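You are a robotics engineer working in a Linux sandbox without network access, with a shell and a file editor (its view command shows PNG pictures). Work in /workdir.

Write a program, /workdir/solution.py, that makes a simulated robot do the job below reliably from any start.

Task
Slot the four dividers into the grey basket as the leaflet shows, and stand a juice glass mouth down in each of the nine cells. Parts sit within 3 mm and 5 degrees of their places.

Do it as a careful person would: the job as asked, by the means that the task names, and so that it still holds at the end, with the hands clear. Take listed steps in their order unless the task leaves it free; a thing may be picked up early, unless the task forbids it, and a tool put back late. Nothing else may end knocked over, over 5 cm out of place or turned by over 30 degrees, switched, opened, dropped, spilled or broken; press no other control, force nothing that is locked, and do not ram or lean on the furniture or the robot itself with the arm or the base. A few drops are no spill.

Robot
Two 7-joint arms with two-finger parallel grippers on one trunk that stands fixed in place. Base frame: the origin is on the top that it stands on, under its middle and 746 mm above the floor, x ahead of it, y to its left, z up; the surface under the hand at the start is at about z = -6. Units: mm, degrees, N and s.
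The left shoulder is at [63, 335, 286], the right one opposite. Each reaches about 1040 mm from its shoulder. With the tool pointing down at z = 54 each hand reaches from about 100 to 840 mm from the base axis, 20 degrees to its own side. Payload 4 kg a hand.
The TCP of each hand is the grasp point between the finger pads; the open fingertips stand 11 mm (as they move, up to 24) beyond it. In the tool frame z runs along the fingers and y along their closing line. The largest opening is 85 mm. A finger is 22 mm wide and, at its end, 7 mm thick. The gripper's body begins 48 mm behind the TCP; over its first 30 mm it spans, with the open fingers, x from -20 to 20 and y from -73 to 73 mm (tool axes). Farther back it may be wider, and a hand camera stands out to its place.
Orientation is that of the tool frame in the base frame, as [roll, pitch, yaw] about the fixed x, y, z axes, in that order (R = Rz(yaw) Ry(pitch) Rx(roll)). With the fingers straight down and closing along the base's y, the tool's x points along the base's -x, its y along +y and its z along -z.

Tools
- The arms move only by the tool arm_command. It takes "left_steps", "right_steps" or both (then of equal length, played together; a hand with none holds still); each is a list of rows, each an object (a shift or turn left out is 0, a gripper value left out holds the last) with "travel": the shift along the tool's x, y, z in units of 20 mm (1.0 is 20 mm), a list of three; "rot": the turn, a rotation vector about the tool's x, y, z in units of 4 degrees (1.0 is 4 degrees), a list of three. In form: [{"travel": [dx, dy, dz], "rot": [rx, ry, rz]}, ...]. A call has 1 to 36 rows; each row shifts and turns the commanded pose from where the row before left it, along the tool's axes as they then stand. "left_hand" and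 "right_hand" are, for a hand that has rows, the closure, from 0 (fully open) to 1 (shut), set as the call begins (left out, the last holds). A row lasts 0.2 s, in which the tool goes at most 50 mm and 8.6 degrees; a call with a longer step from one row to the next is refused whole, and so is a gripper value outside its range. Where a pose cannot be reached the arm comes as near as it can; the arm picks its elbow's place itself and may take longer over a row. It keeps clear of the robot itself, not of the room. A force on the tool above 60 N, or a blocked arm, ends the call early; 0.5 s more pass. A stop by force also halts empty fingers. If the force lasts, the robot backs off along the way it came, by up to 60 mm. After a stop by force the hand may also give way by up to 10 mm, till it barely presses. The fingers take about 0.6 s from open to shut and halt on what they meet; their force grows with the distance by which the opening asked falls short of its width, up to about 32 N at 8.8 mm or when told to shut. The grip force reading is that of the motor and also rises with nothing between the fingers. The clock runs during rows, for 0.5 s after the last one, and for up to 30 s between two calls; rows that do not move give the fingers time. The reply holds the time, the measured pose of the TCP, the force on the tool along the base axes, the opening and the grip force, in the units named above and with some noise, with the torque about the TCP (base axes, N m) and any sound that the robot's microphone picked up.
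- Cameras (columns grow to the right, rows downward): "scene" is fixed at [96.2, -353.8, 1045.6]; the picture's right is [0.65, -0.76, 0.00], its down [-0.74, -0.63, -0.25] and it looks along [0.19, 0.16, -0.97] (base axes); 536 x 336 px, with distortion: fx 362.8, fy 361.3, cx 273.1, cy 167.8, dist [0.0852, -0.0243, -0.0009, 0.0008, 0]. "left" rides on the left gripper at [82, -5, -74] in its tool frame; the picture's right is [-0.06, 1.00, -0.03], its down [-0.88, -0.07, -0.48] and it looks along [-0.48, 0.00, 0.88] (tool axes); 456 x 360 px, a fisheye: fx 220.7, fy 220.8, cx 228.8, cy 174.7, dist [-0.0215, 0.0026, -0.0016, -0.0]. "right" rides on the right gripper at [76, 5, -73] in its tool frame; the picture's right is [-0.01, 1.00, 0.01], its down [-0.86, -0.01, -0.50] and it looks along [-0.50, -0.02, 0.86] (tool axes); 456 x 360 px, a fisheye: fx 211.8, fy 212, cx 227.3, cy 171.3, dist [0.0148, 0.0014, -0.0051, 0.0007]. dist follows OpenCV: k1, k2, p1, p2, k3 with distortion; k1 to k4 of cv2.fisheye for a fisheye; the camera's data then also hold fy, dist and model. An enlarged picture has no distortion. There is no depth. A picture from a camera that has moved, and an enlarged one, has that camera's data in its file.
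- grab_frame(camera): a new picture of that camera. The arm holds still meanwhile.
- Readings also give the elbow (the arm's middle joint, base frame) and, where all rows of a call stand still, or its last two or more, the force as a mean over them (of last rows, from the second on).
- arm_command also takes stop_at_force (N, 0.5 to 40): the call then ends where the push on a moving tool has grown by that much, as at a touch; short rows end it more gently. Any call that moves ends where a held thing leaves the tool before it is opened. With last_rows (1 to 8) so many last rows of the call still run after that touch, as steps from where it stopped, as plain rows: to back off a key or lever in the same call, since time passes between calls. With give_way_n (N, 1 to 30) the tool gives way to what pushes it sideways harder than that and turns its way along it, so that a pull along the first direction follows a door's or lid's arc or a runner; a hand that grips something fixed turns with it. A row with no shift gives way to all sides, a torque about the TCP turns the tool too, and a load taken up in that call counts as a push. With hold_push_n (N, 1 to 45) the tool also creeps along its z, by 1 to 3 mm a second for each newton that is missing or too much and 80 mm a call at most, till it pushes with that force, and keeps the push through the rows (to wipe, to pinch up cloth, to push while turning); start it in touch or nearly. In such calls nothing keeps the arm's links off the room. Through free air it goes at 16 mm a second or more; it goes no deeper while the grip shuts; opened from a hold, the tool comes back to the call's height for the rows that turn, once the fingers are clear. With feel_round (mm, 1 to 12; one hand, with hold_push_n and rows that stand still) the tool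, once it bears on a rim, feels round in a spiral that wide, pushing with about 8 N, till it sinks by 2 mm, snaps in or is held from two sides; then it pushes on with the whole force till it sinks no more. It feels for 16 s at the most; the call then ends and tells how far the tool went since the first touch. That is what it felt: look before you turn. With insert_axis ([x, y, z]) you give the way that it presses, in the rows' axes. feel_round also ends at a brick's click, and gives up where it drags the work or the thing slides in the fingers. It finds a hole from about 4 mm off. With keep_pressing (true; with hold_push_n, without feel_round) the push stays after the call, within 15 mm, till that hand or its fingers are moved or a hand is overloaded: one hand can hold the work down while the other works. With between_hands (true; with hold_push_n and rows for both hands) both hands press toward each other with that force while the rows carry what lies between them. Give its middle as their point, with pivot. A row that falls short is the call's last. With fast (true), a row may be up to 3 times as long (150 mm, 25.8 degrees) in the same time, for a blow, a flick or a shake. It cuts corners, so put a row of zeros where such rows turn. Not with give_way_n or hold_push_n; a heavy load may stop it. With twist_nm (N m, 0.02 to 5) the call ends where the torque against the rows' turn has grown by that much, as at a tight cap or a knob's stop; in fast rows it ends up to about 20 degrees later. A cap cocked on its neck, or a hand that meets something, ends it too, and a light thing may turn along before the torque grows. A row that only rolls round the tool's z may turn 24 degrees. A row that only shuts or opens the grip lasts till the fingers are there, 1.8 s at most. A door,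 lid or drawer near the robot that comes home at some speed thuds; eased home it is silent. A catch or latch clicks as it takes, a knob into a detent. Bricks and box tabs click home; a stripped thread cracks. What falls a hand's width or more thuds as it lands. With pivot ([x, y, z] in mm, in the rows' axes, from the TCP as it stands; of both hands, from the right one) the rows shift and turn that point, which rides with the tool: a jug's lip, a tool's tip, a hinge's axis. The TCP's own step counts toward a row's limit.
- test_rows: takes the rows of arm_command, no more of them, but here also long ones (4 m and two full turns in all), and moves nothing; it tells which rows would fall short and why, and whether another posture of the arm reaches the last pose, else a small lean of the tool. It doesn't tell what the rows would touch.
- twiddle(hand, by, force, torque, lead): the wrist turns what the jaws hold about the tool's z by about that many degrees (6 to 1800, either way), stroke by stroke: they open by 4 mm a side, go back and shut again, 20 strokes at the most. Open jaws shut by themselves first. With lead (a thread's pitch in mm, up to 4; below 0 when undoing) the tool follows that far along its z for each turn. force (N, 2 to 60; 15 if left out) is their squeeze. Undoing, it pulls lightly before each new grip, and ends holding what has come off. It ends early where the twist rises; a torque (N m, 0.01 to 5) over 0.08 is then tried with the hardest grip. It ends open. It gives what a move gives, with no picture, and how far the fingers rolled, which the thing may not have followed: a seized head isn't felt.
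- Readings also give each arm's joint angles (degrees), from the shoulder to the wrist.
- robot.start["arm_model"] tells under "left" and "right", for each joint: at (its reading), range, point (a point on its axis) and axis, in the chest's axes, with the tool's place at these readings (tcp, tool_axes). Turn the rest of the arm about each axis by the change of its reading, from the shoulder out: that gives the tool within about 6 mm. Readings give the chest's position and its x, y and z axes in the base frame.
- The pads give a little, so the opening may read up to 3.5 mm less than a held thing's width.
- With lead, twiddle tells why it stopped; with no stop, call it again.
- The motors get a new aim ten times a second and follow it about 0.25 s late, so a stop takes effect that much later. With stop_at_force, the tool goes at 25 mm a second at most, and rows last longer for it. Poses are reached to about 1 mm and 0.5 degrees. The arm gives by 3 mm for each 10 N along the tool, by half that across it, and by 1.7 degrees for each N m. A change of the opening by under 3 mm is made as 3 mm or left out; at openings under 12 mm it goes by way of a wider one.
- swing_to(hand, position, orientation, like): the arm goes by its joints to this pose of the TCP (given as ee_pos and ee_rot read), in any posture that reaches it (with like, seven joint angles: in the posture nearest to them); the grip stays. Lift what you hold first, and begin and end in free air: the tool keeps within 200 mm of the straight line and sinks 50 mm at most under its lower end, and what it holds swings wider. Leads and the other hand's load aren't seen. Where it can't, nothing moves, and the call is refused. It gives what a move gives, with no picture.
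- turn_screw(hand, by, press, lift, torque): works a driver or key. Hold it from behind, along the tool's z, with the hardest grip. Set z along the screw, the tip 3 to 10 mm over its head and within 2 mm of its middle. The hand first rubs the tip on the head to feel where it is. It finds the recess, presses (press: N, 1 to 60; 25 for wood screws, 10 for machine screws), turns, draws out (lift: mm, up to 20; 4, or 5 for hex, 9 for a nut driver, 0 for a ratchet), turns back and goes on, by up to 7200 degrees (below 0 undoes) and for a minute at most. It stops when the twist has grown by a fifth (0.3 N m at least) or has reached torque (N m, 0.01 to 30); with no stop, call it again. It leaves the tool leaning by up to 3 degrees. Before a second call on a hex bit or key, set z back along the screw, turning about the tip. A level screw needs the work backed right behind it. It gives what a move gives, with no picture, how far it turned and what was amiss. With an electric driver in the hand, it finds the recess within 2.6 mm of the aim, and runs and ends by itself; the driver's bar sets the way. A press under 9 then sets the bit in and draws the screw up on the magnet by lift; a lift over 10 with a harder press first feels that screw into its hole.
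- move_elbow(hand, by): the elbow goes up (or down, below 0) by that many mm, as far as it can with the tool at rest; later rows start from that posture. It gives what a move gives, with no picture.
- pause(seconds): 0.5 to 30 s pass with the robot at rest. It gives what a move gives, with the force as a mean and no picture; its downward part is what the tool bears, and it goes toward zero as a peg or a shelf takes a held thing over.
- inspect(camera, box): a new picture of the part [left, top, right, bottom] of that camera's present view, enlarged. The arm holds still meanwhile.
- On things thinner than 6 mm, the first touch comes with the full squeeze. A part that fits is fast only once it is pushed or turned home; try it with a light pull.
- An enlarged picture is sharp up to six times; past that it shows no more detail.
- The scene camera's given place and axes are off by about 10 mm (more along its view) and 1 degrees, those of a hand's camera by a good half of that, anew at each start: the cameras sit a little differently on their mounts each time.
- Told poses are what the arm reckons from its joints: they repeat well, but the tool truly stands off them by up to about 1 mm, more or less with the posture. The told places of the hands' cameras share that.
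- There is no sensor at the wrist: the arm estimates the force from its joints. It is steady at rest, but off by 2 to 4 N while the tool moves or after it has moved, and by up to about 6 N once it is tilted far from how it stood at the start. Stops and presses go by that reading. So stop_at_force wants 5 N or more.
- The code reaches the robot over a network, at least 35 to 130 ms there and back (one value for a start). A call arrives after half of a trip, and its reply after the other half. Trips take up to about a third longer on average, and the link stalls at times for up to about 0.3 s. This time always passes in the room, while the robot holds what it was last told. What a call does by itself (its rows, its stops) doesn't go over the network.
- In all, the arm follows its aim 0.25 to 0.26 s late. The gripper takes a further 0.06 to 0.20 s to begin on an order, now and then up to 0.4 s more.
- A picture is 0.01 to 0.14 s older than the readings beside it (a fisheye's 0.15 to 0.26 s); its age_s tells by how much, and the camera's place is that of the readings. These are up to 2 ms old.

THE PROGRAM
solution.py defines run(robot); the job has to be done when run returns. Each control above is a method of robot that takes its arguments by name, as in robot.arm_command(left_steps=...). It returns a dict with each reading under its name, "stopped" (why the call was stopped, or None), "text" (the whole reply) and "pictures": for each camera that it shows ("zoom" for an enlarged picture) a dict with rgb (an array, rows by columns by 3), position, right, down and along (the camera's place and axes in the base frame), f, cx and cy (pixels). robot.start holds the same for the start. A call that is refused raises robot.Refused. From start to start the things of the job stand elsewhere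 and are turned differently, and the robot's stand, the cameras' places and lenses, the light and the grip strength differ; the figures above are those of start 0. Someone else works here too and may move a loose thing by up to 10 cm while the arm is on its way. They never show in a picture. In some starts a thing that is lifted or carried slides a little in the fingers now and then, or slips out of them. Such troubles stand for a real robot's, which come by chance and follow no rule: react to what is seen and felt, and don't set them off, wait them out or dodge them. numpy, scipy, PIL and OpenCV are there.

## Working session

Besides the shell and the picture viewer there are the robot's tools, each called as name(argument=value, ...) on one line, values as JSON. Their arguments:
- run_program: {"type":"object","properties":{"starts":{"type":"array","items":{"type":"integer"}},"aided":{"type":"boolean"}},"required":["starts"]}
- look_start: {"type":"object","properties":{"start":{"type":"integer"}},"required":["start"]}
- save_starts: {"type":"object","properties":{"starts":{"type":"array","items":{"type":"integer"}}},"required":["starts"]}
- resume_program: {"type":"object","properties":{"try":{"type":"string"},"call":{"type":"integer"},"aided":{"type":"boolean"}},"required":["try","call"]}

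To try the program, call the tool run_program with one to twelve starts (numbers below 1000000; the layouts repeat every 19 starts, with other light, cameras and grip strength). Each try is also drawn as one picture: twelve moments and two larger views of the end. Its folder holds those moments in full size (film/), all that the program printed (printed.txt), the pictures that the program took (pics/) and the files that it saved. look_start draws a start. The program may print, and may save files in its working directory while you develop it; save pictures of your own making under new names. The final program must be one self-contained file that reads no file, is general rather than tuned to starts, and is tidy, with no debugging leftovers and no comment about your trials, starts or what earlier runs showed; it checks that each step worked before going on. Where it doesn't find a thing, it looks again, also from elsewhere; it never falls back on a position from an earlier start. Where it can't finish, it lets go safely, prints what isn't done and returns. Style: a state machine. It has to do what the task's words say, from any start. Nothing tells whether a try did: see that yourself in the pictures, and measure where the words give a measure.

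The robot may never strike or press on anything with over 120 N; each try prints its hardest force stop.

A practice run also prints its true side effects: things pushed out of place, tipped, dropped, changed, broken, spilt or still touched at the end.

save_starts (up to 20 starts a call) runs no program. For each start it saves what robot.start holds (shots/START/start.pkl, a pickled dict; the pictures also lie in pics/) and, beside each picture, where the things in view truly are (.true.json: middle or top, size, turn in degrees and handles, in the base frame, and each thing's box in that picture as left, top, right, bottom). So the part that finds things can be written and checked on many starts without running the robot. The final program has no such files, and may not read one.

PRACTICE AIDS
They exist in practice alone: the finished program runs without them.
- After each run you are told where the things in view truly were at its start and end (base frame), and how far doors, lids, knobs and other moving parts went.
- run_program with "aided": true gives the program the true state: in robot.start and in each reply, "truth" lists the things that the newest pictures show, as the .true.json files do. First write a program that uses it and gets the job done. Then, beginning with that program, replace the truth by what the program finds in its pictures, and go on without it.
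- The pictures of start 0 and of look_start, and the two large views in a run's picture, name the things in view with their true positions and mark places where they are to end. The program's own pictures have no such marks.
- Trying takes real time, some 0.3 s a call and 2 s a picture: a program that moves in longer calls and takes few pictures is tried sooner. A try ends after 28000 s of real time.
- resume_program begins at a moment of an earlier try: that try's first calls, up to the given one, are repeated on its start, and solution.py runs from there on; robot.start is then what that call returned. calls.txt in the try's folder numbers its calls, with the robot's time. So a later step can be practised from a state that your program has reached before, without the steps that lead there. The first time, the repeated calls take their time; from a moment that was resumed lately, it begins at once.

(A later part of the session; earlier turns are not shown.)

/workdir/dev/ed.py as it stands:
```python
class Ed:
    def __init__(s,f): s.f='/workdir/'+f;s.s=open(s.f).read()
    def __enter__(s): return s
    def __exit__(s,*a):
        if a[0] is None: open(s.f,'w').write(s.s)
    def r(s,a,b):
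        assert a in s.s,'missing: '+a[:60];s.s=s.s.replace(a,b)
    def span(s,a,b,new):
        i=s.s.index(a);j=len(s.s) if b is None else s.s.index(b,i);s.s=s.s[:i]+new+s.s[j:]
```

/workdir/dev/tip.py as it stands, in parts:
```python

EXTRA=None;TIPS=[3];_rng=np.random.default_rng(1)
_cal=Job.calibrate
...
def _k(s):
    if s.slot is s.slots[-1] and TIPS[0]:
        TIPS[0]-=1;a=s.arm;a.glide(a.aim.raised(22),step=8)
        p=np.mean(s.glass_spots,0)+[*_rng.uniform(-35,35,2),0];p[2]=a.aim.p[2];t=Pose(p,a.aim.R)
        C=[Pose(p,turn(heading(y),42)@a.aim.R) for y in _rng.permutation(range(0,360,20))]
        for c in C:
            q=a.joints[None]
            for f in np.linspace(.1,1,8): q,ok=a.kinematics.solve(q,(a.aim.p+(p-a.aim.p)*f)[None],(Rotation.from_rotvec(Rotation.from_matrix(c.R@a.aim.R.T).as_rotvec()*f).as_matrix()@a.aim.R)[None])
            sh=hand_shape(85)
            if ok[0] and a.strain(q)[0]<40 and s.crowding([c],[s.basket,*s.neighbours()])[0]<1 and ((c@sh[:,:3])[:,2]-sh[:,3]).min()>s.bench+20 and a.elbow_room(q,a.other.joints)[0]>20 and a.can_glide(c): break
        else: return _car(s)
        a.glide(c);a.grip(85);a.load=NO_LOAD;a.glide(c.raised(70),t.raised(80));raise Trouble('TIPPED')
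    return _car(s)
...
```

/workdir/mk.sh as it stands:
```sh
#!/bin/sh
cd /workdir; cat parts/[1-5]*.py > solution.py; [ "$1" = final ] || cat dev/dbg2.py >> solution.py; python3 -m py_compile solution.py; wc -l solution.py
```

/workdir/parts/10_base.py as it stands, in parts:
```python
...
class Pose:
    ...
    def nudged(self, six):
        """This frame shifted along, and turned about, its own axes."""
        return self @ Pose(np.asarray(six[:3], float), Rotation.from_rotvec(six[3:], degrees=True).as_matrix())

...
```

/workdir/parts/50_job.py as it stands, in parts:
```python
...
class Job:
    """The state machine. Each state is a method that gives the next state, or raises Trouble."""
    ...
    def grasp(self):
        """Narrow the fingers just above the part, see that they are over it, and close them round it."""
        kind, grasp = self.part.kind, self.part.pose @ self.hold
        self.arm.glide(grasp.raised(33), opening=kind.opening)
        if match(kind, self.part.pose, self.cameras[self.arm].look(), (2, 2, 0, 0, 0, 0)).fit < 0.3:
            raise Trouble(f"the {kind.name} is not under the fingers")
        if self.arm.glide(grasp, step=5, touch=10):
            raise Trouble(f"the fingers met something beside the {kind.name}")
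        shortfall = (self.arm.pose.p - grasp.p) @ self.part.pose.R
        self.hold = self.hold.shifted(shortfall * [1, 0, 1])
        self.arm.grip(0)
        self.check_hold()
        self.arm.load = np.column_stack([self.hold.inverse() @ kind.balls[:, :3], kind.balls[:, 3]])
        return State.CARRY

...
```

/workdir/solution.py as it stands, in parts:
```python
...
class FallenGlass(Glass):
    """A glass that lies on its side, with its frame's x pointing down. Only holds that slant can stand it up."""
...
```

View /workdir/runs/022_start55/film.png

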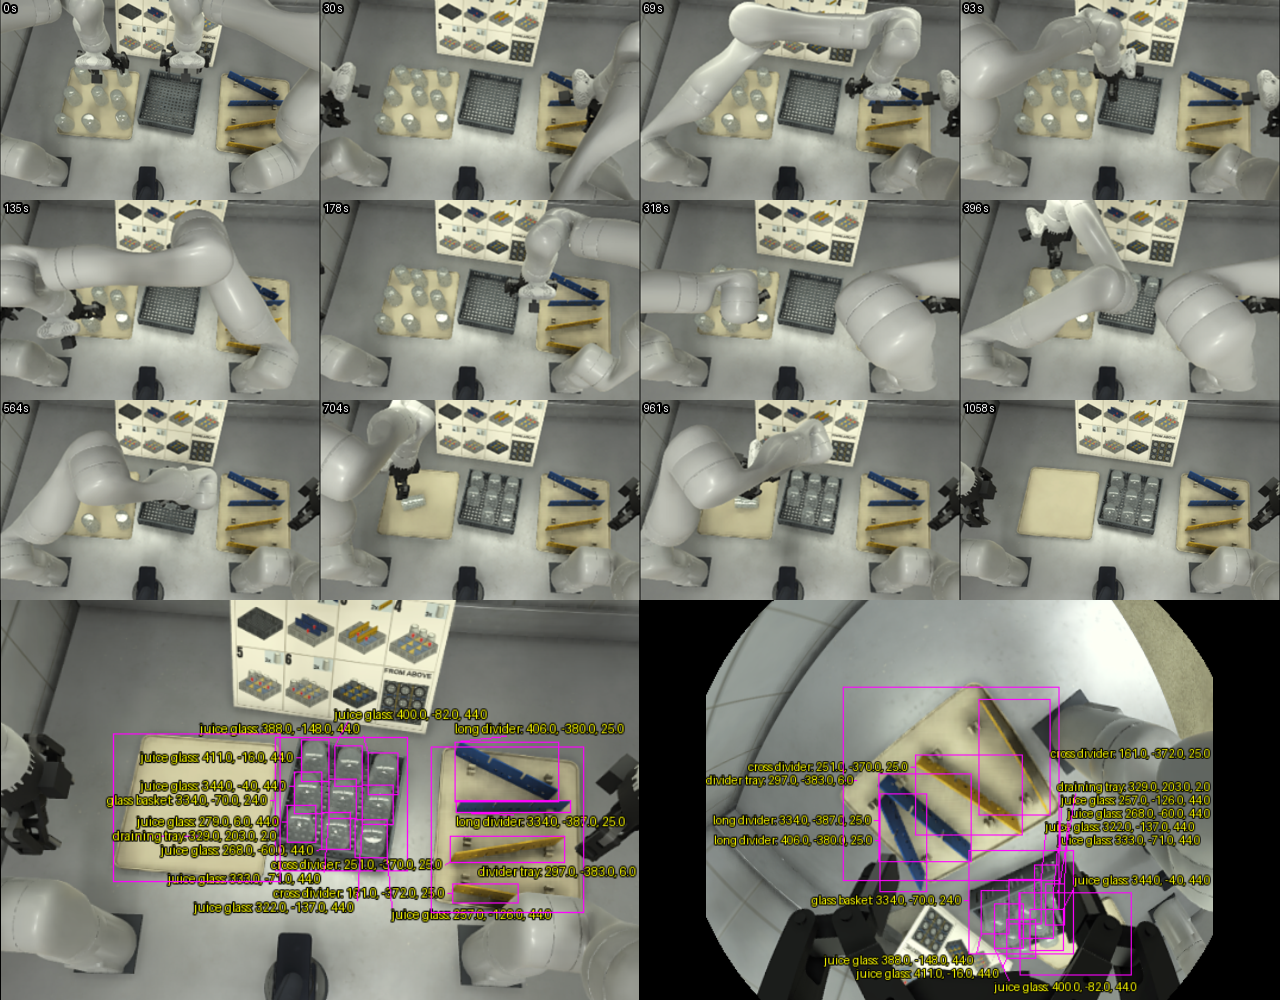

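```bash
cd /workdir && for r in runs/022*; do echo $r; sed -n '/STATE recover near left/,$p' $r/trace.txt | grep "PLAN\|MATCH confirm\|STATE stand\|LOOSE\|REFUSED\|MATCH grasp.*FALLEN" | sed 's/MATCH [a-z]* //; s/juice_glass//; s/ cpu.*//; s/   # //' | cut -c1-120 | tr '\n' '|' | sed 's/LOOSE/\n LOOSE/g; s/  */ /g'; echo; done
```

```text
runs/022_start38

 LOOSE 1 j [263 91 16] f0.46;|PLAN left [263. 90.8 16.4] 63 lean 58 [-10.3 0. -16.9]|confirm d [ 1.3 1.9 -2.5] [-0.3 0.8 -0. ] fit 0.80 shown 1.0 FALLEN err [ 2. -0.6 -4.3] tilt 83/86|grasp d [-0.9 0.3 0. ] [0. 0. 0.] fit 0.73 shown 1.0 FALLEN err [ 1.1 -0.3 -4.3] tilt 83/86|397 swing_to left REFUSED it found no way there; nothing moved [376.3 59.3 206.8] [ 67.1 47.8 0.1 81. 37.5 |STATE stand near left glass|PLAN left [380.7 69.9 75. ] 22 lean 24 [-2.2 0. -0.4]|confirm d [-0.7 0.7 -1.6] [0. 0. 0.] fit 0.89 shown 1.0 |
 LOOSE 1 j [371 115 75] f0.65;|PLAN left [370.6 115.2 74.6] 23 lean 12 [-1.2 0. -1.2]|confirm d [-1. -0.3 -1.1] [0. 0. 0.] fit 0.85 shown 1.0 |
 LOOSE 1 j [340 82 74] f0.59;|PLAN left [340. 82.4 73.9] 23 lean 12 [-1.2 0. -1.2]|confirm d [-0.9 -0.5 -0.2] [0. 0. 0.] fit 0.82 shown 1.0 |
runs/022_start43

 LOOSE 1 j [ 253 -244 83] f0.79;|PLAN right [ 253.1 -243.9 83.1] -112 lean 12 [-0.8 0. -3.5]|confirm d [ 0.2 -0.3 1.4] [0. 0. 0.] fit 0.94 shown 1.0 err [ 0.1 -0.2 -0.5] 0.0|
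runs/022_start50

 LOOSE 1 j [ 436 -206 20] f0.52;|PLAN right [ 436.4 -206.3 19.7] -71 lean -50 [ -9.5 -0. -14.3]|confirm d [-1.2 0.4 0.6] [-0.1 -0.2 0. ] fit 0.77 shown 1.0 FALLEN err [-1.1 -0.5 0.3] tilt 86/86|grasp d [ 0.5 -0.1 0. ] [0. 0. 0.] fit 0.79 shown 1.0 FALLEN err [-0.6 -0.6 0.3] tilt 86/86|395 swing_to right REFUSED it found no way there; nothing moved [ 415.9 -288.5 207. ] [ 66.6 28.6 30.3 118.6 40.4 5|STATE stand near left glass|PLAN right [ 419.5 -297.2 72.7] -45 lean 0 [ 0. 0. -1.2]|confirm d [ 1.2 -1. -0.9] [0. 0. 0.] fit 0.97 shown 1.0 err [-0.4 -0.1 -2.1] 0.0|
 LOOSE 1 j [ 408 -347 72] f0.76;|PLAN right [ 407.8 -346.6 72.2] -90 lean 12 [-1.4 0. 0.6]|confirm d [-0.2 0.2 -0.5] [0. 0. 0.] fit 0.94 shown 1.0 err [-0.6 -0. -2.3] 0.0|
 LOOSE 1 j [ 391 -257 19] f0.64;|PLAN right [ 390.7 -256.5 19.1] -100 lean -50 [ -9.5 -0. -14.3]|confirm d [ 0.2 0.6 -0.4] [-0.2 0.6 -0. ] fit 0.79 shown 1.0 FALLEN err [1. 0.2 0.1] tilt 86/86|grasp d [-0.5 -0.3 0. ] [0. 0. 0.] fit 0.92 shown 1.0 FALLEN err [ 0.5 -0.1 0.1] tilt 86/86|485 swing_to right REFUSED it found no way there; nothing moved [ 414.8 -293.7 207. ] [ 66.5 28.2 30.6 119.4 40.9 5|STATE stand near left glass|PLAN right [ 418.3 -302.2 72.7] -45 lean 0 [ 0. 0. -1.2]|confirm d [ 0.4 -0.2 -0.7] [0. 0. 0.] fit 0.98 shown 1.0 err [ 0. 0.7 -2. ] 0.0|
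runs/022_start55

 LOOSE 1 j [332 183 22] f0.67;|PLAN left [332.4 182.6 21.7] 108 lean -50 [ -8.9 -0. -17.9]|confirm d [-1.5 1. 0.3] [-0. -1. -0.] fit 0.74 shown 1.0 FALLEN err [-0.9 -0.1 -0.3] tilt 87/86|grasp d [ 1.1 -0.3 0. ] [0. 0. 0.] fit 0.65 shown 1.0 FALLEN err [ 0.2 -0.4 -0.3] tilt 87/86|451 swing_to left REFUSED it found no way there; nothing moved [311.6 203.1 212.2] [ 64.9 27. 0.1 115.6 35.3 78.6 |STATE stand near left glass|PLAN left [314.9 211.1 81.7] 68 lean 12 [-0.7 0. -4.4]|confirm d [-0.9 -0.3 -0.7] [0. 0. 0.] fit 0.94 shown 1.0 err [ 0.1 0.2 -3. ] 0.0|
 LOOSE 1 j [285 149 22] f0.60;|PLAN left [285.4 149.2 22.4] 68 lean -50 [ -8.9 -0. -17.9]|confirm d [ 0.6 0.7 -0.1] [-0.2 1.4 0. ] fit 0.71 shown 1.0 FALLEN err [-0.5 0.2 -0.9] tilt 86/86|grasp d [ 0.4 -0.5 0. ] [0. 0. 0.] fit 0.69 shown 1.0 FALLEN err [-0.1 -0.3 -0.9] tilt 86/86|506 swing_to left REFUSED it found no way there; nothing moved [311.3 202.5 212.2] [ 65. 27. 0.1 115.5 35.2 78.7 |STATE stand near left glass|PLAN left [314.9 211.1 81.7] 68 lean 12 [-0.7 0. -4.4]|confirm d [ 0. -0.1 -0.5] [0. 0. 0.] fit 0.95 shown 1.0 err [ 0.1 0. -2.8] 0.0|
 LOOSE 1 j [320 131 22] f0.75;|PLAN left [320.5 130.7 21.8] 89 lean -50 [ -8.9 -0. -17.9]|confirm d [-0.9 0.7 0.4] [ 0.1 -1.1 -0. ] fit 0.90 shown 1.0 FALLEN err [-1. 0.7 -0.9] tilt 86/86|grasp d [ 0.8 -0.4 0. ] [0. 0. 0.] fit 0.71 shown 1.0 FALLEN err [-0.2 0.3 -0.9] tilt 86/86|561 swing_to left REFUSED it found no way there; nothing moved [311.8 203.6 212.2] [ 64.8 26.9 0.1 115.7 35.3 78.6 |STATE stand near left glass|PLAN left [314.9 211.1 81.7] 68 lean 12 [-0.7 0. -4.4]|confirm d [ 1. -0.2 -0.9] [0. 0. 0.] fit 0.98 shown 1.0 err [ 0.2 -0.4 -3.2] 0.0|
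```

```bash
cd /workdir && sed -i 's/(2, 2, 0, 0, 0, 0)).fit < 0.3:/(2, 2, 0, 0, 0, 0)).fit < 0.4:/' parts/50_job.py && sed -i 's/heading(y),42/heading(y),52/; s/TIPS=\[3\]/TIPS=[4]/' dev/tip.py && cat >> dev/tip.py <<'E'
_st=Job.stations;N=[0]
def _s2(s,k):
    S=_st(s,k)
    if len(S)>1:
        N[0]+=1
        if N[0]%2: k.holds=[k.holds[i] for i in ([3,6],[2,5])[N[0]//2%2]];return S[1:]
        k.holds=FallenGlass(s.basket.kind.scale).holds
    return S
Job.stations=_s2
E
./mk.sh && cat dev/tip.py >> solution.py; rm -rf runs/00[2-9]* runs/01[01]* runs/021*
```

```text
1583 solution.py
```

run_program(starts=[44,52], aided=true)

```text
start 44: the program ran to its end; ended at 1288 s after 777 calls; force stops 0; side effects: none; picture: runs/023_start44/film.png
truly, at the start (base frame, mm): glass basket middle [341.0, -65.0, 18.0], turned -105.0 degrees; long divider middle [382.0, 189.0, 19.0], turned -101.0 degrees; long divider middle [463.0, 187.0, 19.0], turned 91.0 degrees; cross divider middle [316.0, 192.0, 19.0], turned -92.0 degrees; cross divider middle [250.0, 195.0, 19.0], turned 88.0 degrees; juice glass middle [434.0, -277.0, 35.0], turned -33.0 degrees; juice glass middle [455.0, -334.0, 35.0], turned -138.0 degrees; juice glass middle [467.0, -443.0, 35.0], turned -36.0 degrees; juice glass middle [336.0, -267.0, 35.0], turned 7.0 degrees; juice glass middle [363.0, -342.0, 35.0], turned -115.0 degrees; juice glass middle [386.0, -424.0, 35.0], turned -15.0 degrees; juice glass middle [256.0, -283.0, 35.0], turned -113.0 degrees; juice glass middle [274.0, -380.0, 35.0], turned 148.0 degrees; juice glass middle [287.0, -470.0, 35.0], turned -48.0 degrees; glass basket leaflet middle [672.0, -82.0, 119.0], turned -82.0 degrees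; divider tray middle [349.0, 191.0, 2.0], turned -92.0 degrees
truly, at the end (base frame, mm): 
carry: TIPPED
carry: TIPPED
carry: TIPPED
carry: TIPPED
Done: all dividers and glasses are in their places.

start 52: the program ran to its end; ended at 1205 s after 678 calls; force stops 0; side effects: none; picture: runs/023_start52/film.png
truly, at the start (base frame, mm): glass basket middle [340.0, 4.0, 25.0], turned -95.0 degrees; long divider middle [257.0, -274.0, 26.0], turned 85.0 degrees; long divider middle [331.0, -281.0, 26.0], turned -95.0 degrees; cross divider middle [398.0, -306.0, 26.0], turned -121.0 degrees; cross divider middle [479.0, -295.0, 26.0], turned 85.0 degrees; juice glass middle [534.0, 356.0, 43.0], turned -86.0 degrees; juice glass middle [510.0, 266.0, 43.0], turned 145.0 degrees; juice glass middle [478.0, 192.0, 43.0], turned 2.0 degrees; juice glass middle [421.0, 383.0, 43.0], turned 31.0 degrees; juice glass middle [412.0, 301.0, 43.0], turned 11.0 degrees; juice glass middle [395.0, 221.0, 43.0], turned -24.0 degrees; juice glass middle [362.0, 424.0, 43.0], turned -46.0 degrees; juice glass middle [342.0, 324.0, 43.0], turned 32.0 degrees; juice glass middle [303.0, 255.0, 43.0], turned -18.0 degrees; draining tray middle [412.0, 301.0, 3.0], turned -110.0 degrees; glass basket leaflet middle [695.0, -81.0, 123.0], turned -94.0 degrees
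truly, at the end (base frame, mm): 
call 132 grasp: the juice glass is not under the fingers
carry: TIPPED
carry: TIPPED
carry: TIPPED
carry: TIPPED
Done: all dividers and glasses are in their places.
```

```bash
cd /workdir; for r in runs/023*; do echo $r; sed -n '/STATE recover near left/,$p' $r/trace.txt | grep "PLAN\|MATCH confirm\|STATE stand\|LOOSE" | sed 's/MATCH [a-z]* //; s/juice_glass//; s/ cpu.*//; s/   # //; s/near left glass//; s/\(lean [-0-9]*\) .*/\1/; s/shown 1.0//' | cut -c1-120 | tr '\n' '|' | sed 's/LOOSE/\n LOOSE/g; s/  */ /g'; echo; done
```

```text
runs/023_start44

 LOOSE 1 j [ 230 -258 15] f0.48;|PLAN right [ 229.8 -258.2 15.1] -28 lean -68|confirm d [-1.2 0.1 -0.3] [ 0. -1.2 -0. ] fit 0.82 FALLEN err [ 0.2 -0.6 -0.6] tilt 86/86|STATE stand |PLAN right [ 371.9 -321.6 20.5] 75 lean -50|confirm d [ 5.4 -2.5 -0.1] [-0.8 4.7 0. ] fit 0.76 FALLEN err [ 0.9 -0.2 -0.2] tilt 85/86|STATE stand |PLAN right [ 362.2 -357.5 70.4] 0 lean 0|confirm d [-0. -0.1 0.1] [0. 0. 0.] fit 0.94 err [ 0.2 0.4 -1.4] 0.0|
 LOOSE 1 j [ 392 -335 20] f0.47;|PLAN right [ 391.8 -335.1 19.8] -152 lean 90|confirm d [ 3.3 0.4 -0.8] [-0.7 1.3 -0. ] fit 0.82 FALLEN err [ 0.7 -0. -1.1] tilt 87/86|STATE stand |PLAN right [ 371.9 -321.6 20.5] 75 lean 58|confirm d [ 2.5 0.7 -0.9] [-0.5 2.3 -0. ] fit 0.91 FALLEN err [-0.4 0.2 -0.4] tilt 87/86|STATE stand |PLAN right [ 362.2 -357.5 70.4] -180 lean 0|confirm d [-0.2 0.8 0.4] [0. 0. 0.] fit 0.94 err [-0.4 0.4 -1.2] 0.0|
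 LOOSE 1 j [ 416 -361 17] f0.49;|PLAN right [ 415.7 -361.4 16.7] -147 lean -68|confirm d [-0.1 -0.4 0.3] [-0.3 -1.7 -0. ] fit 0.70 FALLEN err [ 2.2 -1.4 0.3] tilt 90/86|STATE stand |PLAN right [ 371.9 -321.6 20.5] 75 lean -50|confirm d [3.6 3. 0. ] [-0.1 -3.1 -0. ] fit 0.65 FALLEN err [ 4.2 -1.5 -0.5] tilt 93/86|STATE stand |PLAN right [ 362.2 -357.5 70.4] 0 lean 0|confirm d [3.4 5.5 0.3] [0. 0. 0.] fit 0.91 err [ 0.7 -0. -1.3] 0.0|
 LOOSE 1 j [ 366 -395 71] f0.61;|PLAN right [ 365.7 -395.4 70.9] 0 lean 0|confirm d [ 0.2 -0.4 -0.5] [0. 0. 0.] fit 0.86 err [-0.2 0.2 -1.6] 0.0|
runs/023_start52

 LOOSE 1 j [435 295 23] f0.52;|PLAN left [434.6 295.2 22.8] 106 lean -68|confirm d [ 0.2 -0.1 0.1] [-0.4 -0.8 0. ] fit 0.83 FALLEN err [ 0.3 0. -0.8] tilt 85/86|STATE stand |PLAN left [434.9 270.7 27.8] -75 lean -50|confirm d [ 4.4 1. -0.2] [-0.3 3.7 0. ] fit 0.82 FALLEN err [-0.1 0.2 -1.1] tilt 86/86|STATE stand |PLAN left [424.1 310.8 83.5] 90 lean 24|confirm d [ 1.2 -1.4 1.5] [0. 0. 0.] fit 0.96 err [ 0. 0.4 -1. ] 0.0|
 LOOSE 1 j [357 277 84] f0.61;|PLAN left [357.2 277. 83.6] 135 lean 24|confirm d [0. 0.3 0.9] [0. 0. 0.] fit 0.90 err [ 0.6 -0.5 -1.5] 0.0|
 LOOSE 1 j [501 263 25] f0.48;|PLAN left [501.5 262.9 25.3] 113 lean -90|confirm d [ 2.6 0.3 -0.9] [-0.5 3.1 0. ] fit 0.94 FALLEN err [ 0.3 -0.6 -1.2] tilt 85/86|STATE stand |PLAN left [430.4 268.5 27.9] -75 lean -50|confirm d [ 5.2 2.8 -0.2] [ 1. 4.5 -0. ] fit 0.77 FALLEN err [ 0.2 0.4 -1.5] tilt 85/86|STATE stand |PLAN left [419.7 308.5 83.5] 90 lean 24|confirm d [ 0.5 -1.3 1.3] [0. 0. 0.] fit 0.94 err [ 1. -0. -1.2] 0.0|
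 LOOSE 1 j [410 370 22] f0.46;|PLAN left [410.2 369.5 22.2] -102 lean 68|confirm d [-3.9 -0.2 1.2] [ 0.7 -2.2 -0. ] fit 0.82 FALLEN err [-1.5 -0. 1.4] tilt 87/86|STATE stand |PLAN left [430.4 268.5 27.9] -75 lean 58|confirm d [ 3.8 -2. -0.3] [-0.8 3.3 -0. ] fit 0.86 FALLEN err [-0.4 0.4 -1. ] tilt 86/86|STATE stand |PLAN left [419.7 308.5 83.5] 135 lean 24|confirm d [ 0.8 -0.8 1.1] [0. 0. 0.] fit 0.96 err [ 0.7 -0.3 -1.4] 0.0|
```

```bash
cd /workdir && python3 - <<'E'
import sys;sys.path.append('dev')
from ed import Ed
with Ed('parts/50_job.py') as e:
    if 'kind.taper' not in e.s:
        e.r('''-75 * np.sign(standing.p[1]))
''','''-75 * np.sign(standing.p[1]))
        lying = lying.nudged([kind.half - kind.top, 0, 0, 0, np.degrees(kind.taper), 0])
''')
E
./mk.sh; awk 'length>120{print FILENAME": "FNR}' parts/*.py; grep -n "DBG\|LONG" parts/*.py; sed -n '/def stations/,/def plans/p' parts/50_job.py; rm -rf /tmp/parts_024; cp -r parts /tmp/parts_024
```

```text
1584 solution.py
    def stations(self, kind):
        """Where to take a part: to the slot. A fallen glass is stood on its tray, or else laid there more handily."""
        if not isinstance(kind, FallenGlass):
            return [self.slot]
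        standing = level(np.mean(self.glass_spots, 0))
        lying = kind.lying(standing.p + (kind.half - kind.height) * UP, -75 * np.sign(standing.p[1]))
        lying = lying.nudged([kind.half - kind.top, 0, 0, 0, np.degrees(kind.taper), 0])
        return [replace(self.slot, pose=self.basket.pose.inverse() @ standing),
                replace(self.slot, pose=self.basket.pose.inverse() @ lying, kind=kind)]

    def plans(self, arm, part):
```

run_program(starts=[57,58,59,60,61,62,63,64,65,66,67,68], aided=true)

```text
start 57: the program ran to its end; ended at 905 s after 526 calls; force stops 0; side effects: none; picture: runs/024_start57/film.png
truly, at the start (base frame, mm): glass basket middle [272.0, -268.0, 20.0], turned -99.0 degrees; long divider middle [219.0, -513.0, 21.0], turned 101.0 degrees; long divider middle [287.0, -518.0, 21.0], turned 103.0 degrees; cross divider middle [355.0, -523.0, 21.0], turned 85.0 degrees; cross divider middle [423.0, -529.0, 21.0], turned 86.0 degrees; juice glass middle [477.0, 162.0, 37.0], turned -80.0 degrees; juice glass middle [449.0, 71.0, 37.0], turned -132.0 degrees; juice glass middle [474.0, 8.0, 37.0], turned 46.0 degrees; juice glass middle [403.0, 152.0, 37.0], turned 144.0 degrees; juice glass middle [382.0, 74.0, 37.0], turned 167.0 degrees; juice glass middle [399.0, -4.0, 37.0], turned -142.0 degrees; juice glass middle [322.0, 140.0, 37.0], turned -59.0 degrees; juice glass middle [292.0, 77.0, 37.0], turned -32.0 degrees; juice glass middle [312.0, 0.0, 37.0], turned -147.0 degrees; draining tray middle [388.0, 68.0, 0.0], turned -89.0 degrees; divider tray middle [321.0, -521.0, 3.0], turned -94.0 degrees
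truly, at the end (base frame, mm): 
Done: all dividers and glasses are in their places.

start 58: the program ran to its end; ended at 1140 s after 655 calls; force stops 0; side effects: none; picture: runs/024_start58/film.png
truly, at the start (base frame, mm): glass basket middle [374.0, 24.0, 24.0], turned -84.0 degrees; long divider middle [228.0, 317.0, 25.0], turned 81.0 degrees; long divider middle [316.0, 317.0, 25.0], turned 103.0 degrees; cross divider middle [369.0, 326.0, 25.0], turned 99.0 degrees; cross divider middle [438.0, 338.0, 25.0], turned 99.0 degrees; juice glass middle [472.0, -190.0, 41.0], turned -81.0 degrees; juice glass middle [507.0, -265.0, 41.0], turned 40.0 degrees; juice glass middle [505.0, -346.0, 41.0], turned -7.0 degrees; juice glass middle [397.0, -176.0, 41.0], turned 68.0 degrees; juice glass middle [395.0, -240.0, 41.0], turned -119.0 degrees; juice glass middle [383.0, -351.0, 41.0], turned 6.0 degrees; juice glass middle [327.0, -170.0, 41.0], turned 97.0 degrees; juice glass middle [325.0, -261.0, 41.0], turned -120.0 degrees; juice glass middle [313.0, -346.0, 41.0], turned 163.0 degrees; draining tray middle [399.0, -257.0, 3.0], turned -94.0 degrees; glass basket leaflet middle [629.0, 100.0, 125.0], turned -83.0 degrees
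truly, at the end (base frame, mm): 
call 502 carry: stopped in row 4 (left hand): the held thing left the tool; the commanded pose is now the measured one
call 592 carry: stopped in row 4 (right hand): the held thing left the tool; the commanded pose is now the measured one
Done: all dividers and glasses are in their places.

start 59: the program ran to its end; ended at 1029 s after 579 calls; force stops 0; side effects: none; picture: runs/024_start59/film.png
truly, at the start (base frame, mm): glass basket middle [282.0, -260.0, 17.0], turned -101.0 degrees; long divider middle [386.0, -542.0, 18.0], turned -99.0 degrees; long divider middle [299.0, -533.0, 18.0], turned -94.0 degrees; cross divider middle [234.0, -518.0, 18.0], turned -97.0 degrees; cross divider middle [160.0, -507.0, 18.0], turned -97.0 degrees; juice glass middle [289.0, 11.0, 35.0], turned 102.0 degrees; juice glass middle [305.0, 80.0, 35.0], turned -136.0 degrees; juice glass middle [304.0, 185.0, 35.0], turned -49.0 degrees; juice glass middle [378.0, -5.0, 35.0], turned -43.0 degrees; juice glass middle [387.0, 93.0, 35.0], turned -34.0 degrees; juice glass middle [401.0, 162.0, 35.0], turned 153.0 degrees; juice glass middle [455.0, -2.0, 35.0], turned 19.0 degrees; juice glass middle [446.0, 59.0, 35.0], turned -162.0 degrees; juice glass middle [469.0, 133.0, 35.0], turned 32.0 degrees; draining tray middle [380.0, 80.0, -3.0], turned 81.0 degrees; divider tray middle [283.0, -525.0, 1.0], turned 81.0 degrees
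truly, at the end (base frame, mm): 
doubt redo Done: all dividers and glasses are in their places.

start 60: the program ran to its end; ended at 1115 s after 640 calls; force stops 0; side effects: none; picture: runs/024_start60/film.png
truly, at the start (base frame, mm): glass basket middle [354.0, -45.0, 18.0], turned -94.0 degrees; long divider middle [276.0, 223.0, 19.0], turned 88.0 degrees; long divider middle [357.0, 206.0, 19.0], turned 92.0 degrees; cross divider middle [408.0, 219.0, 19.0], turned 88.0 degrees; cross divider middle [474.0, 217.0, 19.0], turned 88.0 degrees; juice glass middle [453.0, -284.0, 35.0], turned -109.0 degrees; juice glass middle [479.0, -372.0, 35.0], turned -131.0 degrees; juice glass middle [490.0, -454.0, 35.0], turned -42.0 degrees; juice glass middle [388.0, -269.0, 35.0], turned -71.0 degrees; juice glass middle [396.0, -353.0, 35.0], turned 91.0 degrees; juice glass middle [425.0, -429.0, 35.0], turned 80.0 degrees; juice glass middle [275.0, -274.0, 35.0], turned -4.0 degrees; juice glass middle [294.0, -352.0, 35.0], turned 44.0 degrees; juice glass middle [298.0, -476.0, 35.0], turned 134.0 degrees; draining tray middle [395.0, -364.0, -1.0], turned -83.0 degrees; divider tray middle [375.0, 220.0, 2.0], turned -92.0 degrees
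truly, at the end (base frame, mm): 
call 295 approach: no arm finds a way to the juice glass
call 427 grasp: the juice glass is not under the fingers
call 517 carry: the juice glass slides in the fingers
Done: all dividers and glasses are in their places.

start 61: the program ran to its end; ended at 975 s after 563 calls; force stops 0; side effects: none; picture: runs/024_start61/film.png
truly, at the start (base frame, mm): glass basket middle [315.0, -12.0, 20.0], turned -93.0 degrees; long divider middle [479.0, 280.0, 21.0], turned -88.0 degrees; long divider middle [395.0, 275.0, 21.0], turned -85.0 degrees; cross divider middle [337.0, 274.0, 21.0], turned -88.0 degrees; cross divider middle [265.0, 271.0, 21.0], turned -88.0 degrees; juice glass middle [472.0, -218.0, 38.0], turned -63.0 degrees; juice glass middle [516.0, -271.0, 38.0], turned 106.0 degrees; juice glass middle [513.0, -348.0, 38.0], turned 20.0 degrees; juice glass middle [365.0, -229.0, 38.0], turned 169.0 degrees; juice glass middle [383.0, -315.0, 38.0], turned -11.0 degrees; juice glass middle [398.0, -404.0, 38.0], turned -63.0 degrees; juice glass middle [292.0, -245.0, 38.0], turned -170.0 degrees; juice glass middle [276.0, -322.0, 38.0], turned 165.0 degrees; juice glass middle [333.0, -397.0, 38.0], turned 176.0 degrees; draining tray middle [393.0, -300.0, -1.0], turned -81.0 degrees; divider tray middle [372.0, 276.0, 3.0], turned -88.0 degrees
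truly, at the end (base frame, mm): 
Done: all dividers and glasses are in their places.

start 62: the program ran to its end; ended at 1021 s after 555 calls; force stops 0; side effects: none; picture: runs/024_start62/film.png
truly, at the start (base frame, mm): glass basket middle [264.0, -64.0, 26.0], turned -97.0 degrees; long divider middle [228.0, 252.0, 27.0], turned -70.0 degrees; long divider middle [295.0, 255.0, 27.0], turned 87.0 degrees; cross divider middle [367.0, 251.0, 27.0], turned 87.0 degrees; cross divider middle [440.0, 247.0, 27.0], turned 87.0 degrees; juice glass middle [405.0, -269.0, 44.0], turned 121.0 degrees; juice glass middle [394.0, -344.0, 44.0], turned 144.0 degrees; juice glass middle [362.0, -407.0, 44.0], turned 65.0 degrees; juice glass middle [315.0, -232.0, 44.0], turned -9.0 degrees; juice glass middle [291.0, -299.0, 44.0], turned 38.0 degrees; juice glass middle [263.0, -390.0, 44.0], turned 140.0 degrees; juice glass middle [231.0, -224.0, 44.0], turned 92.0 degrees; juice glass middle [181.0, -298.0, 44.0], turned -176.0 degrees; juice glass middle [171.0, -390.0, 44.0], turned 39.0 degrees; glass basket leaflet middle [629.0, -117.0, 124.0], turned -104.0 degrees; divider tray middle [331.0, 253.0, 8.0], turned -93.0 degrees
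truly, at the end (base frame, mm): glass basket middle [263.0, -64.0, 26.0], turned -97.0 degrees; long divider middle [230.0, -60.0, 29.0], turned -97.0 degrees; long divider middle [296.0, -68.0, 29.0], turned 83.0 degrees; cross divider middle [266.0, -31.0, 29.0], turned -7.0 degrees; cross divider middle [259.0, -97.0, 29.0], turned -7.0 degrees; juice glass middle [320.0, -137.0, 46.0], turned 158.0 degrees; juice glass middle [328.0, -72.0, 46.0], turned 91.0 degrees; juice glass middle [336.0, -7.0, 46.0], turned 170.0 degrees; juice glass middle [253.0, -130.0, 46.0], turned 6.0 degrees; juice glass middle [262.0, -63.0, 46.0], turned 143.0 degrees; juice glass middle [270.0, 2.0, 46.0], turned -92.0 degrees; juice glass middle [189.0, -120.0, 46.0], turned 85.0 degrees; juice glass middle [197.0, -55.0, 46.0], turned 177.0 degrees; juice glass middle [206.0, 9.0, 46.0], turned -37.0 degrees; divider tray middle [331.0, 253.0, 8.0], turned -93.0 degrees; draining tray middle [286.0, -326.0, 4.0], turned -100.0 degrees
Done: all dividers and glasses are in their places.

start 63: the program ran to its end; ended at 1037 s after 577 calls; force stops 0; side effects: none; picture: runs/024_start63/film.png
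truly, at the start (base frame, mm): glass basket middle [341.0, -65.0, 18.0], turned -105.0 degrees; long divider middle [382.0, 189.0, 19.0], turned -101.0 degrees; long divider middle [463.0, 188.0, 19.0], turned 91.0 degrees; cross divider middle [316.0, 192.0, 19.0], turned -92.0 degrees; cross divider middle [250.0, 195.0, 19.0], turned 88.0 degrees; juice glass middle [434.0, -277.0, 35.0], turned -33.0 degrees; juice glass middle [455.0, -334.0, 35.0], turned -138.0 degrees; juice glass middle [467.0, -443.0, 35.0], turned -36.0 degrees; juice glass middle [336.0, -267.0, 35.0], turned 8.0 degrees; juice glass middle [363.0, -342.0, 35.0], turned -115.0 degrees; juice glass middle [386.0, -424.0, 35.0], turned -15.0 degrees; juice glass middle [257.0, -283.0, 35.0], turned -113.0 degrees; juice glass middle [274.0, -380.0, 35.0], turned 148.0 degrees; juice glass middle [287.0, -470.0, 35.0], turned -48.0 degrees; draining tray middle [371.0, -357.0, -1.0], turned -82.0 degrees; divider tray middle [349.0, 191.0, 2.0], turned -92.0 degrees
truly, at the end (base frame, mm): 
Done: all dividers and glasses are in their places.

start 64: the program ran to its end; ended at 964 s after 566 calls; force stops 0; side effects: none; picture: runs/024_start64/film.png
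truly, at the start (base frame, mm): glass basket middle [312.0, -30.0, 22.0], turned -61.0 degrees; long divider middle [216.0, 223.0, 23.0], turned 104.0 degrees; long divider middle [285.0, 240.0, 23.0], turned 104.0 degrees; cross divider middle [368.0, 262.0, 23.0], turned 126.0 degrees; cross divider middle [422.0, 274.0, 23.0], turned 104.0 degrees; juice glass middle [428.0, -220.0, 39.0], turned -5.0 degrees; juice glass middle [443.0, -300.0, 39.0], turned 73.0 degrees; juice glass middle [443.0, -383.0, 39.0], turned 34.0 degrees; juice glass middle [314.0, -257.0, 39.0], turned -23.0 degrees; juice glass middle [314.0, -340.0, 39.0], turned 7.0 degrees; juice glass middle [337.0, -418.0, 39.0], turned 133.0 degrees; juice glass middle [237.0, -265.0, 39.0], turned -179.0 degrees; juice glass middle [223.0, -327.0, 39.0], turned 81.0 degrees; juice glass middle [227.0, -417.0, 39.0], turned 39.0 degrees; glass basket leaflet middle [624.0, -1.0, 128.0], turned -86.0 degrees; divider tray middle [319.0, 249.0, 5.0], turned -76.0 degrees
truly, at the end (base frame, mm): 
Done: all dividers and glasses are in their places.

start 65: the program ran to its end; ended at 1079 s after 599 calls; force stops 0; side effects: none; picture: runs/024_start65/film.png
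truly, at the start (base frame, mm): glass basket middle [328.0, -62.0, 24.0], turned -97.0 degrees; long divider middle [230.0, 305.0, 25.0], turned 73.0 degrees; long divider middle [294.0, 281.0, 25.0], turned 77.0 degrees; cross divider middle [370.0, 262.0, 25.0], turned 73.0 degrees; cross divider middle [452.0, 232.0, 25.0], turned 72.0 degrees; juice glass middle [376.0, -261.0, 42.0], turned -177.0 degrees; juice glass middle [388.0, -340.0, 42.0], turned -124.0 degrees; juice glass middle [381.0, -413.0, 42.0], turned 160.0 degrees; juice glass middle [295.0, -261.0, 42.0], turned 10.0 degrees; juice glass middle [280.0, -351.0, 42.0], turned -136.0 degrees; juice glass middle [271.0, -417.0, 42.0], turned -5.0 degrees; juice glass middle [217.0, -260.0, 42.0], turned -64.0 degrees; juice glass middle [181.0, -329.0, 42.0], turned 138.0 degrees; juice glass middle [198.0, -436.0, 42.0], turned 138.0 degrees; glass basket leaflet middle [611.0, -47.0, 119.0], turned -97.0 degrees; draining tray middle [296.0, -341.0, 2.0], turned -89.0 degrees
truly, at the end (base frame, mm): 
Done: all dividers and glasses are in their places.

start 66: the program ran to its end; ended at 1009 s after 581 calls; force stops 0; side effects: none; picture: runs/024_start66/film.png
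truly, at the start (base frame, mm): glass basket middle [324.0, -47.0, 25.0], turned -96.0 degrees; long divider middle [177.0, 232.0, 26.0], turned 90.0 degrees; long divider middle [265.0, 210.0, 26.0], turned 91.0 degrees; cross divider middle [322.0, 232.0, 26.0], turned 90.0 degrees; cross divider middle [406.0, 241.0, 26.0], turned 89.0 degrees; juice glass middle [390.0, -242.0, 42.0], turned 106.0 degrees; juice glass middle [396.0, -319.0, 42.0], turned 142.0 degrees; juice glass middle [365.0, -400.0, 42.0], turned -24.0 degrees; juice glass middle [278.0, -236.0, 42.0], turned -41.0 degrees; juice glass middle [294.0, -299.0, 42.0], turned -130.0 degrees; juice glass middle [281.0, -407.0, 42.0], turned 38.0 degrees; juice glass middle [213.0, -238.0, 42.0], turned -7.0 degrees; juice glass middle [177.0, -310.0, 42.0], turned 95.0 degrees; juice glass middle [190.0, -421.0, 42.0], turned 77.0 degrees; glass basket leaflet middle [610.0, -79.0, 119.0], turned -92.0 degrees; draining tray middle [291.0, -322.0, 3.0], turned -89.0 degrees
truly, at the end (base frame, mm): 
call 404 grasp: the juice glass is not under the fingers
Done: all dividers and glasses are in their places.

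start 67: the program ran to its end; ended at 1059 s after 573 calls; force stops 0; side effects: none; picture: runs/024_start67/film.png
truly, at the start (base frame, mm): glass basket middle [249.0, -20.0, 26.0], turned -84.0 degrees; long divider middle [187.0, 286.0, 27.0], turned 94.0 degrees; long divider middle [407.0, 294.0, 27.0], turned 92.0 degrees; cross divider middle [338.0, 291.0, 27.0], turned 92.0 degrees; cross divider middle [278.0, 287.0, 27.0], turned -66.0 degrees; juice glass middle [388.0, -195.0, 42.0], turned -144.0 degrees; juice glass middle [383.0, -277.0, 42.0], turned 13.0 degrees; juice glass middle [414.0, -349.0, 42.0], turned 180.0 degrees; juice glass middle [292.0, -197.0, 42.0], turned -35.0 degrees; juice glass middle [319.0, -284.0, 42.0], turned 168.0 degrees; juice glass middle [334.0, -361.0, 42.0], turned 103.0 degrees; juice glass middle [199.0, -214.0, 42.0], turned 84.0 degrees; juice glass middle [237.0, -283.0, 42.0], turned -26.0 degrees; juice glass middle [251.0, -357.0, 42.0], turned -54.0 degrees; glass basket leaflet middle [601.0, 36.0, 128.0], turned -86.0 degrees; draining tray middle [306.0, -277.0, 5.0], turned -80.0 degrees
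truly, at the end (base frame, mm): 
Done: all dividers and glasses are in their places.

start 68: the program ran to its end; ended at 1147 s after 628 calls; force stops 0; side effects: none; picture: runs/024_start68/film.png
truly, at the start (base frame, mm): glass basket middle [362.0, -3.0, 25.0], turned -85.0 degrees; long divider middle [410.0, 274.0, 26.0], turned -90.0 degrees; long divider middle [349.0, 280.0, 26.0], turned 61.0 degrees; cross divider middle [253.0, 279.0, 26.0], turned -101.0 degrees; cross divider middle [478.0, 273.0, 26.0], turned 90.0 degrees; juice glass middle [407.0, -264.0, 42.0], turned 67.0 degrees; juice glass middle [393.0, -334.0, 42.0], turned 21.0 degrees; juice glass middle [417.0, -432.0, 42.0], turned -62.0 degrees; juice glass middle [344.0, -250.0, 42.0], turned -18.0 degrees; juice glass middle [331.0, -319.0, 42.0], turned 61.0 degrees; juice glass middle [331.0, -427.0, 42.0], turned 15.0 degrees; juice glass middle [244.0, -245.0, 42.0], turned 134.0 degrees; juice glass middle [251.0, -345.0, 42.0], turned -38.0 degrees; juice glass middle [218.0, -418.0, 42.0], turned -109.0 degrees; draining tray middle [325.0, -335.0, 5.0], turned -91.0 degrees; glass basket leaflet middle [688.0, -66.0, 129.0], turned -87.0 degrees
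truly, at the end (base frame, mm): glass basket middle [364.0, -5.0, 25.0], turned -85.0 degrees; long divider middle [394.0, -2.0, 28.0], turned -85.0 degrees; long divider middle [333.0, -7.0, 28.0], turned 95.0 degrees; cross divider middle [361.0, 26.0, 28.0], turned -175.0 degrees; cross divider middle [366.0, -36.0, 28.0], turned 5.0 degrees; juice glass middle [426.0, 0.0, 43.0], turned 94.0 degrees; juice glass middle [420.0, 62.0, 43.0], turned 93.0 degrees; juice glass middle [430.0, -61.0, 43.0], turned 12.0 degrees; juice glass middle [369.0, -65.0, 43.0], turned 54.0 degrees; juice glass middle [358.0, 56.0, 43.0], turned 111.0 degrees; juice glass middle [364.0, -5.0, 43.0], turned 132.0 degrees; juice glass middle [303.0, -10.0, 43.0], turned -153.0 degrees; juice glass middle [307.0, -72.0, 43.0], turned 102.0 degrees; juice glass middle [297.0, 51.0, 43.0], turned 32.0 degrees; divider tray middle [378.0, 274.0, 8.0], turned -90.0 degrees; draining tray middle [325.0, -335.0, 5.0], turned -91.0 degrees
call 354 grasp: the juice glass is not under the fingers
Done: all dividers and glasses are in their places.
```

```bash
cd /workdir && python3 dev/chk.py '024*'; grep -B25 -A3 "TROUBLE approach" runs/024_start60/trace.txt | grep -v " pic \|MATCH" | cut -c1-210; grep -A30 "TROUBLE approach" runs/024_start60/trace.txt | grep "PLAN\|LOOSE" | cut -c1-150; grep -A40 "TROUBLE carry" runs/024_start58/trace.txt | grep "TROUBLE\|LOOSE\|PLAN\|stand" | cut -c1-150; grep "DOUBT\|REDO" -B2 runs/024_start59/trace.txt | cut -c1-170
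```

```text
024_57 OK   1.1 1.0 1.0 1.1 0.9 0.9 1.6 0.9 0.9 0.8 0.9 1.2 0.6*
024_58 OK   0.3 0.6 0.3 0.6 0.1 0.7 0.8 0.5 1.0 0.8 0.3 1.3 1.2*
024_59 OK   0.3 0.6 0.9 0.5 0.6 0.5 1.5 0.7 0.3 0.9 1.2 0.6 1.1*
024_60 OK   0.7 0.8 1.0 1.0 1.5 1.7 0.9 1.0 0.7 0.8 0.9 1.1 0.8*
024_61 OK   0.6 0.5 0.2 0.6 0.6 1.1 1.2 1.3 0.7 0.5 1.0 0.4 0.7*
024_62 OK   0.6 0.3 0.5 1.0 0.6 0.4 0.4 1.8 1.3 1.3 1.1 1.0 0.6
024_63 OK   0.7 0.7 0.7 0.7 0.7 1.1 1.4 0.8 1.2 1.0 0.7 0.8 1.0*
024_64 OK   0.3 0.5 0.4 0.4 1.0 0.3 0.5 0.2 0.2 0.5 0.4 1.0 0.5*
024_65 OK   0.8 0.7 1.1 0.9 1.0 0.7 1.3 0.9 0.8 1.0 0.9 0.7 0.6*
024_66 OK   0.7 0.5 0.5 0.6 1.2 0.9 0.8 0.8 0.2 0.4 1.3 0.5 0.9*
024_67 OK   0.1 0.7 0.3 0.2 1.2 0.9 0.7 0.5 1.3 1.2 0.3 0.6 0.7*
024_68 OK   0.3 0.8 0.9 0.4 1.1 1.6 1.1 1.0 0.4 0.3 1.5 0.7 0.6
   # STATE choose left cross divider cpu 179 mem 297
   # STATE inspect left cross divider cpu 179 mem 297
287 arm_c left t 586.0 [355.6 -15.3 149.6] [179.9 -12.   -4.2] F [2.2 1.8 0.8] w 85.1 T [-23  45  -9]
288 swing left t 587.7 [339.9   8.9 190.3] [179.9 -20.    0.2] F [ 1.8  0.  -0.6] w 85.1 dq 1.0 [ 92  20  40 114   5  38 -59] [ 61 181 679]
289 arm_c left t 588.6 [340.2   8.8 190.2] [180.  -20.    0.2] F [ 2.   0.  -0.7] w 85.1 T [  1  21 -14]
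292 swing left t 591.1 [274.2 -73.8 189.6] [-179.7  -19.9  -30.1] F [1.5 0.4 0.5] w 85.1 dq 2.0 [ 99  21  36 113  -1  34 -35] [ 44 179 678]
293 arm_c left t 592.0 [274.6 -73.7 190.1] [-179.8  -19.9  -30. ] F [1.5 0.5 0.5] w 85.1 T [  3  18 -12]
   # STATE choose left cross divider cpu 184 mem 297
   # STATE approach far right glass cpu 184 mem 297
   # TROUBLE approach no arm finds a way to the juice glass high 143.7
   # STATE recover far right glass cpu 184 mem 297
   # STATE choose far right glass cpu 184 mem 297
   # STATE approach far right glass cpu 184 mem 297
   # PLAN right [ 489.8 -453.7   71.9] -112 lean 24 [-2.5  0.   0.7]
   # TROUBLE carry stopped in row 4 (left hand): the held thing left the tool; the commanded pose is now the measured one high 105.1
   # LOOSE 3 j [ 313 -347   80] f0.53; j [ 325 -261   80] f0.79; j [ 326 -167   80] f0.71;
   # PLAN right [ 326.3 -166.6   80.1] -45 lean 12 [-1.   0.  -2.4]
   # TROUBLE carry stopped in row 4 (right hand): the held thing left the tool; the commanded pose is now the measured one high 105.1
   # LOOSE 1 j [ 319 -352   80] f0.67;
   # PLAN right [ 318.7 -351.9   79.5] -135 lean 24 [-1.8  0.  -1.5]
   # MATCH verify judge juice_glass d [1.5 1.4 0.7] [0. 0. 0.] fit 0.92 shown 1.0 err [ 0.1 -0.7 -1.4] 0.0
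   # MATCH verify judge juice_glass d [  1.5   1.3 -21.2] [ 0. -0.  0.] fit 0.94 shown 1.0 err [ 0.1 -0.8 -1.3] 0.0
   # DOUBT far centre glass
--
   # MATCH inspect judge juice_glass d [1.6 1.4 0.7] [0. 0. 0.] fit 0.66 shown 1.9 err [ 0.  -0.9 -1.2] 0.0
   # MATCH inspect judge juice_glass d [  1.7   1.5 -21.2] [0.  0.3 0. ] fit 0.70 shown 1.9 err [ 0.1 -0.8 -1.1] 0.0
   # REDO ['far centre glass']
```

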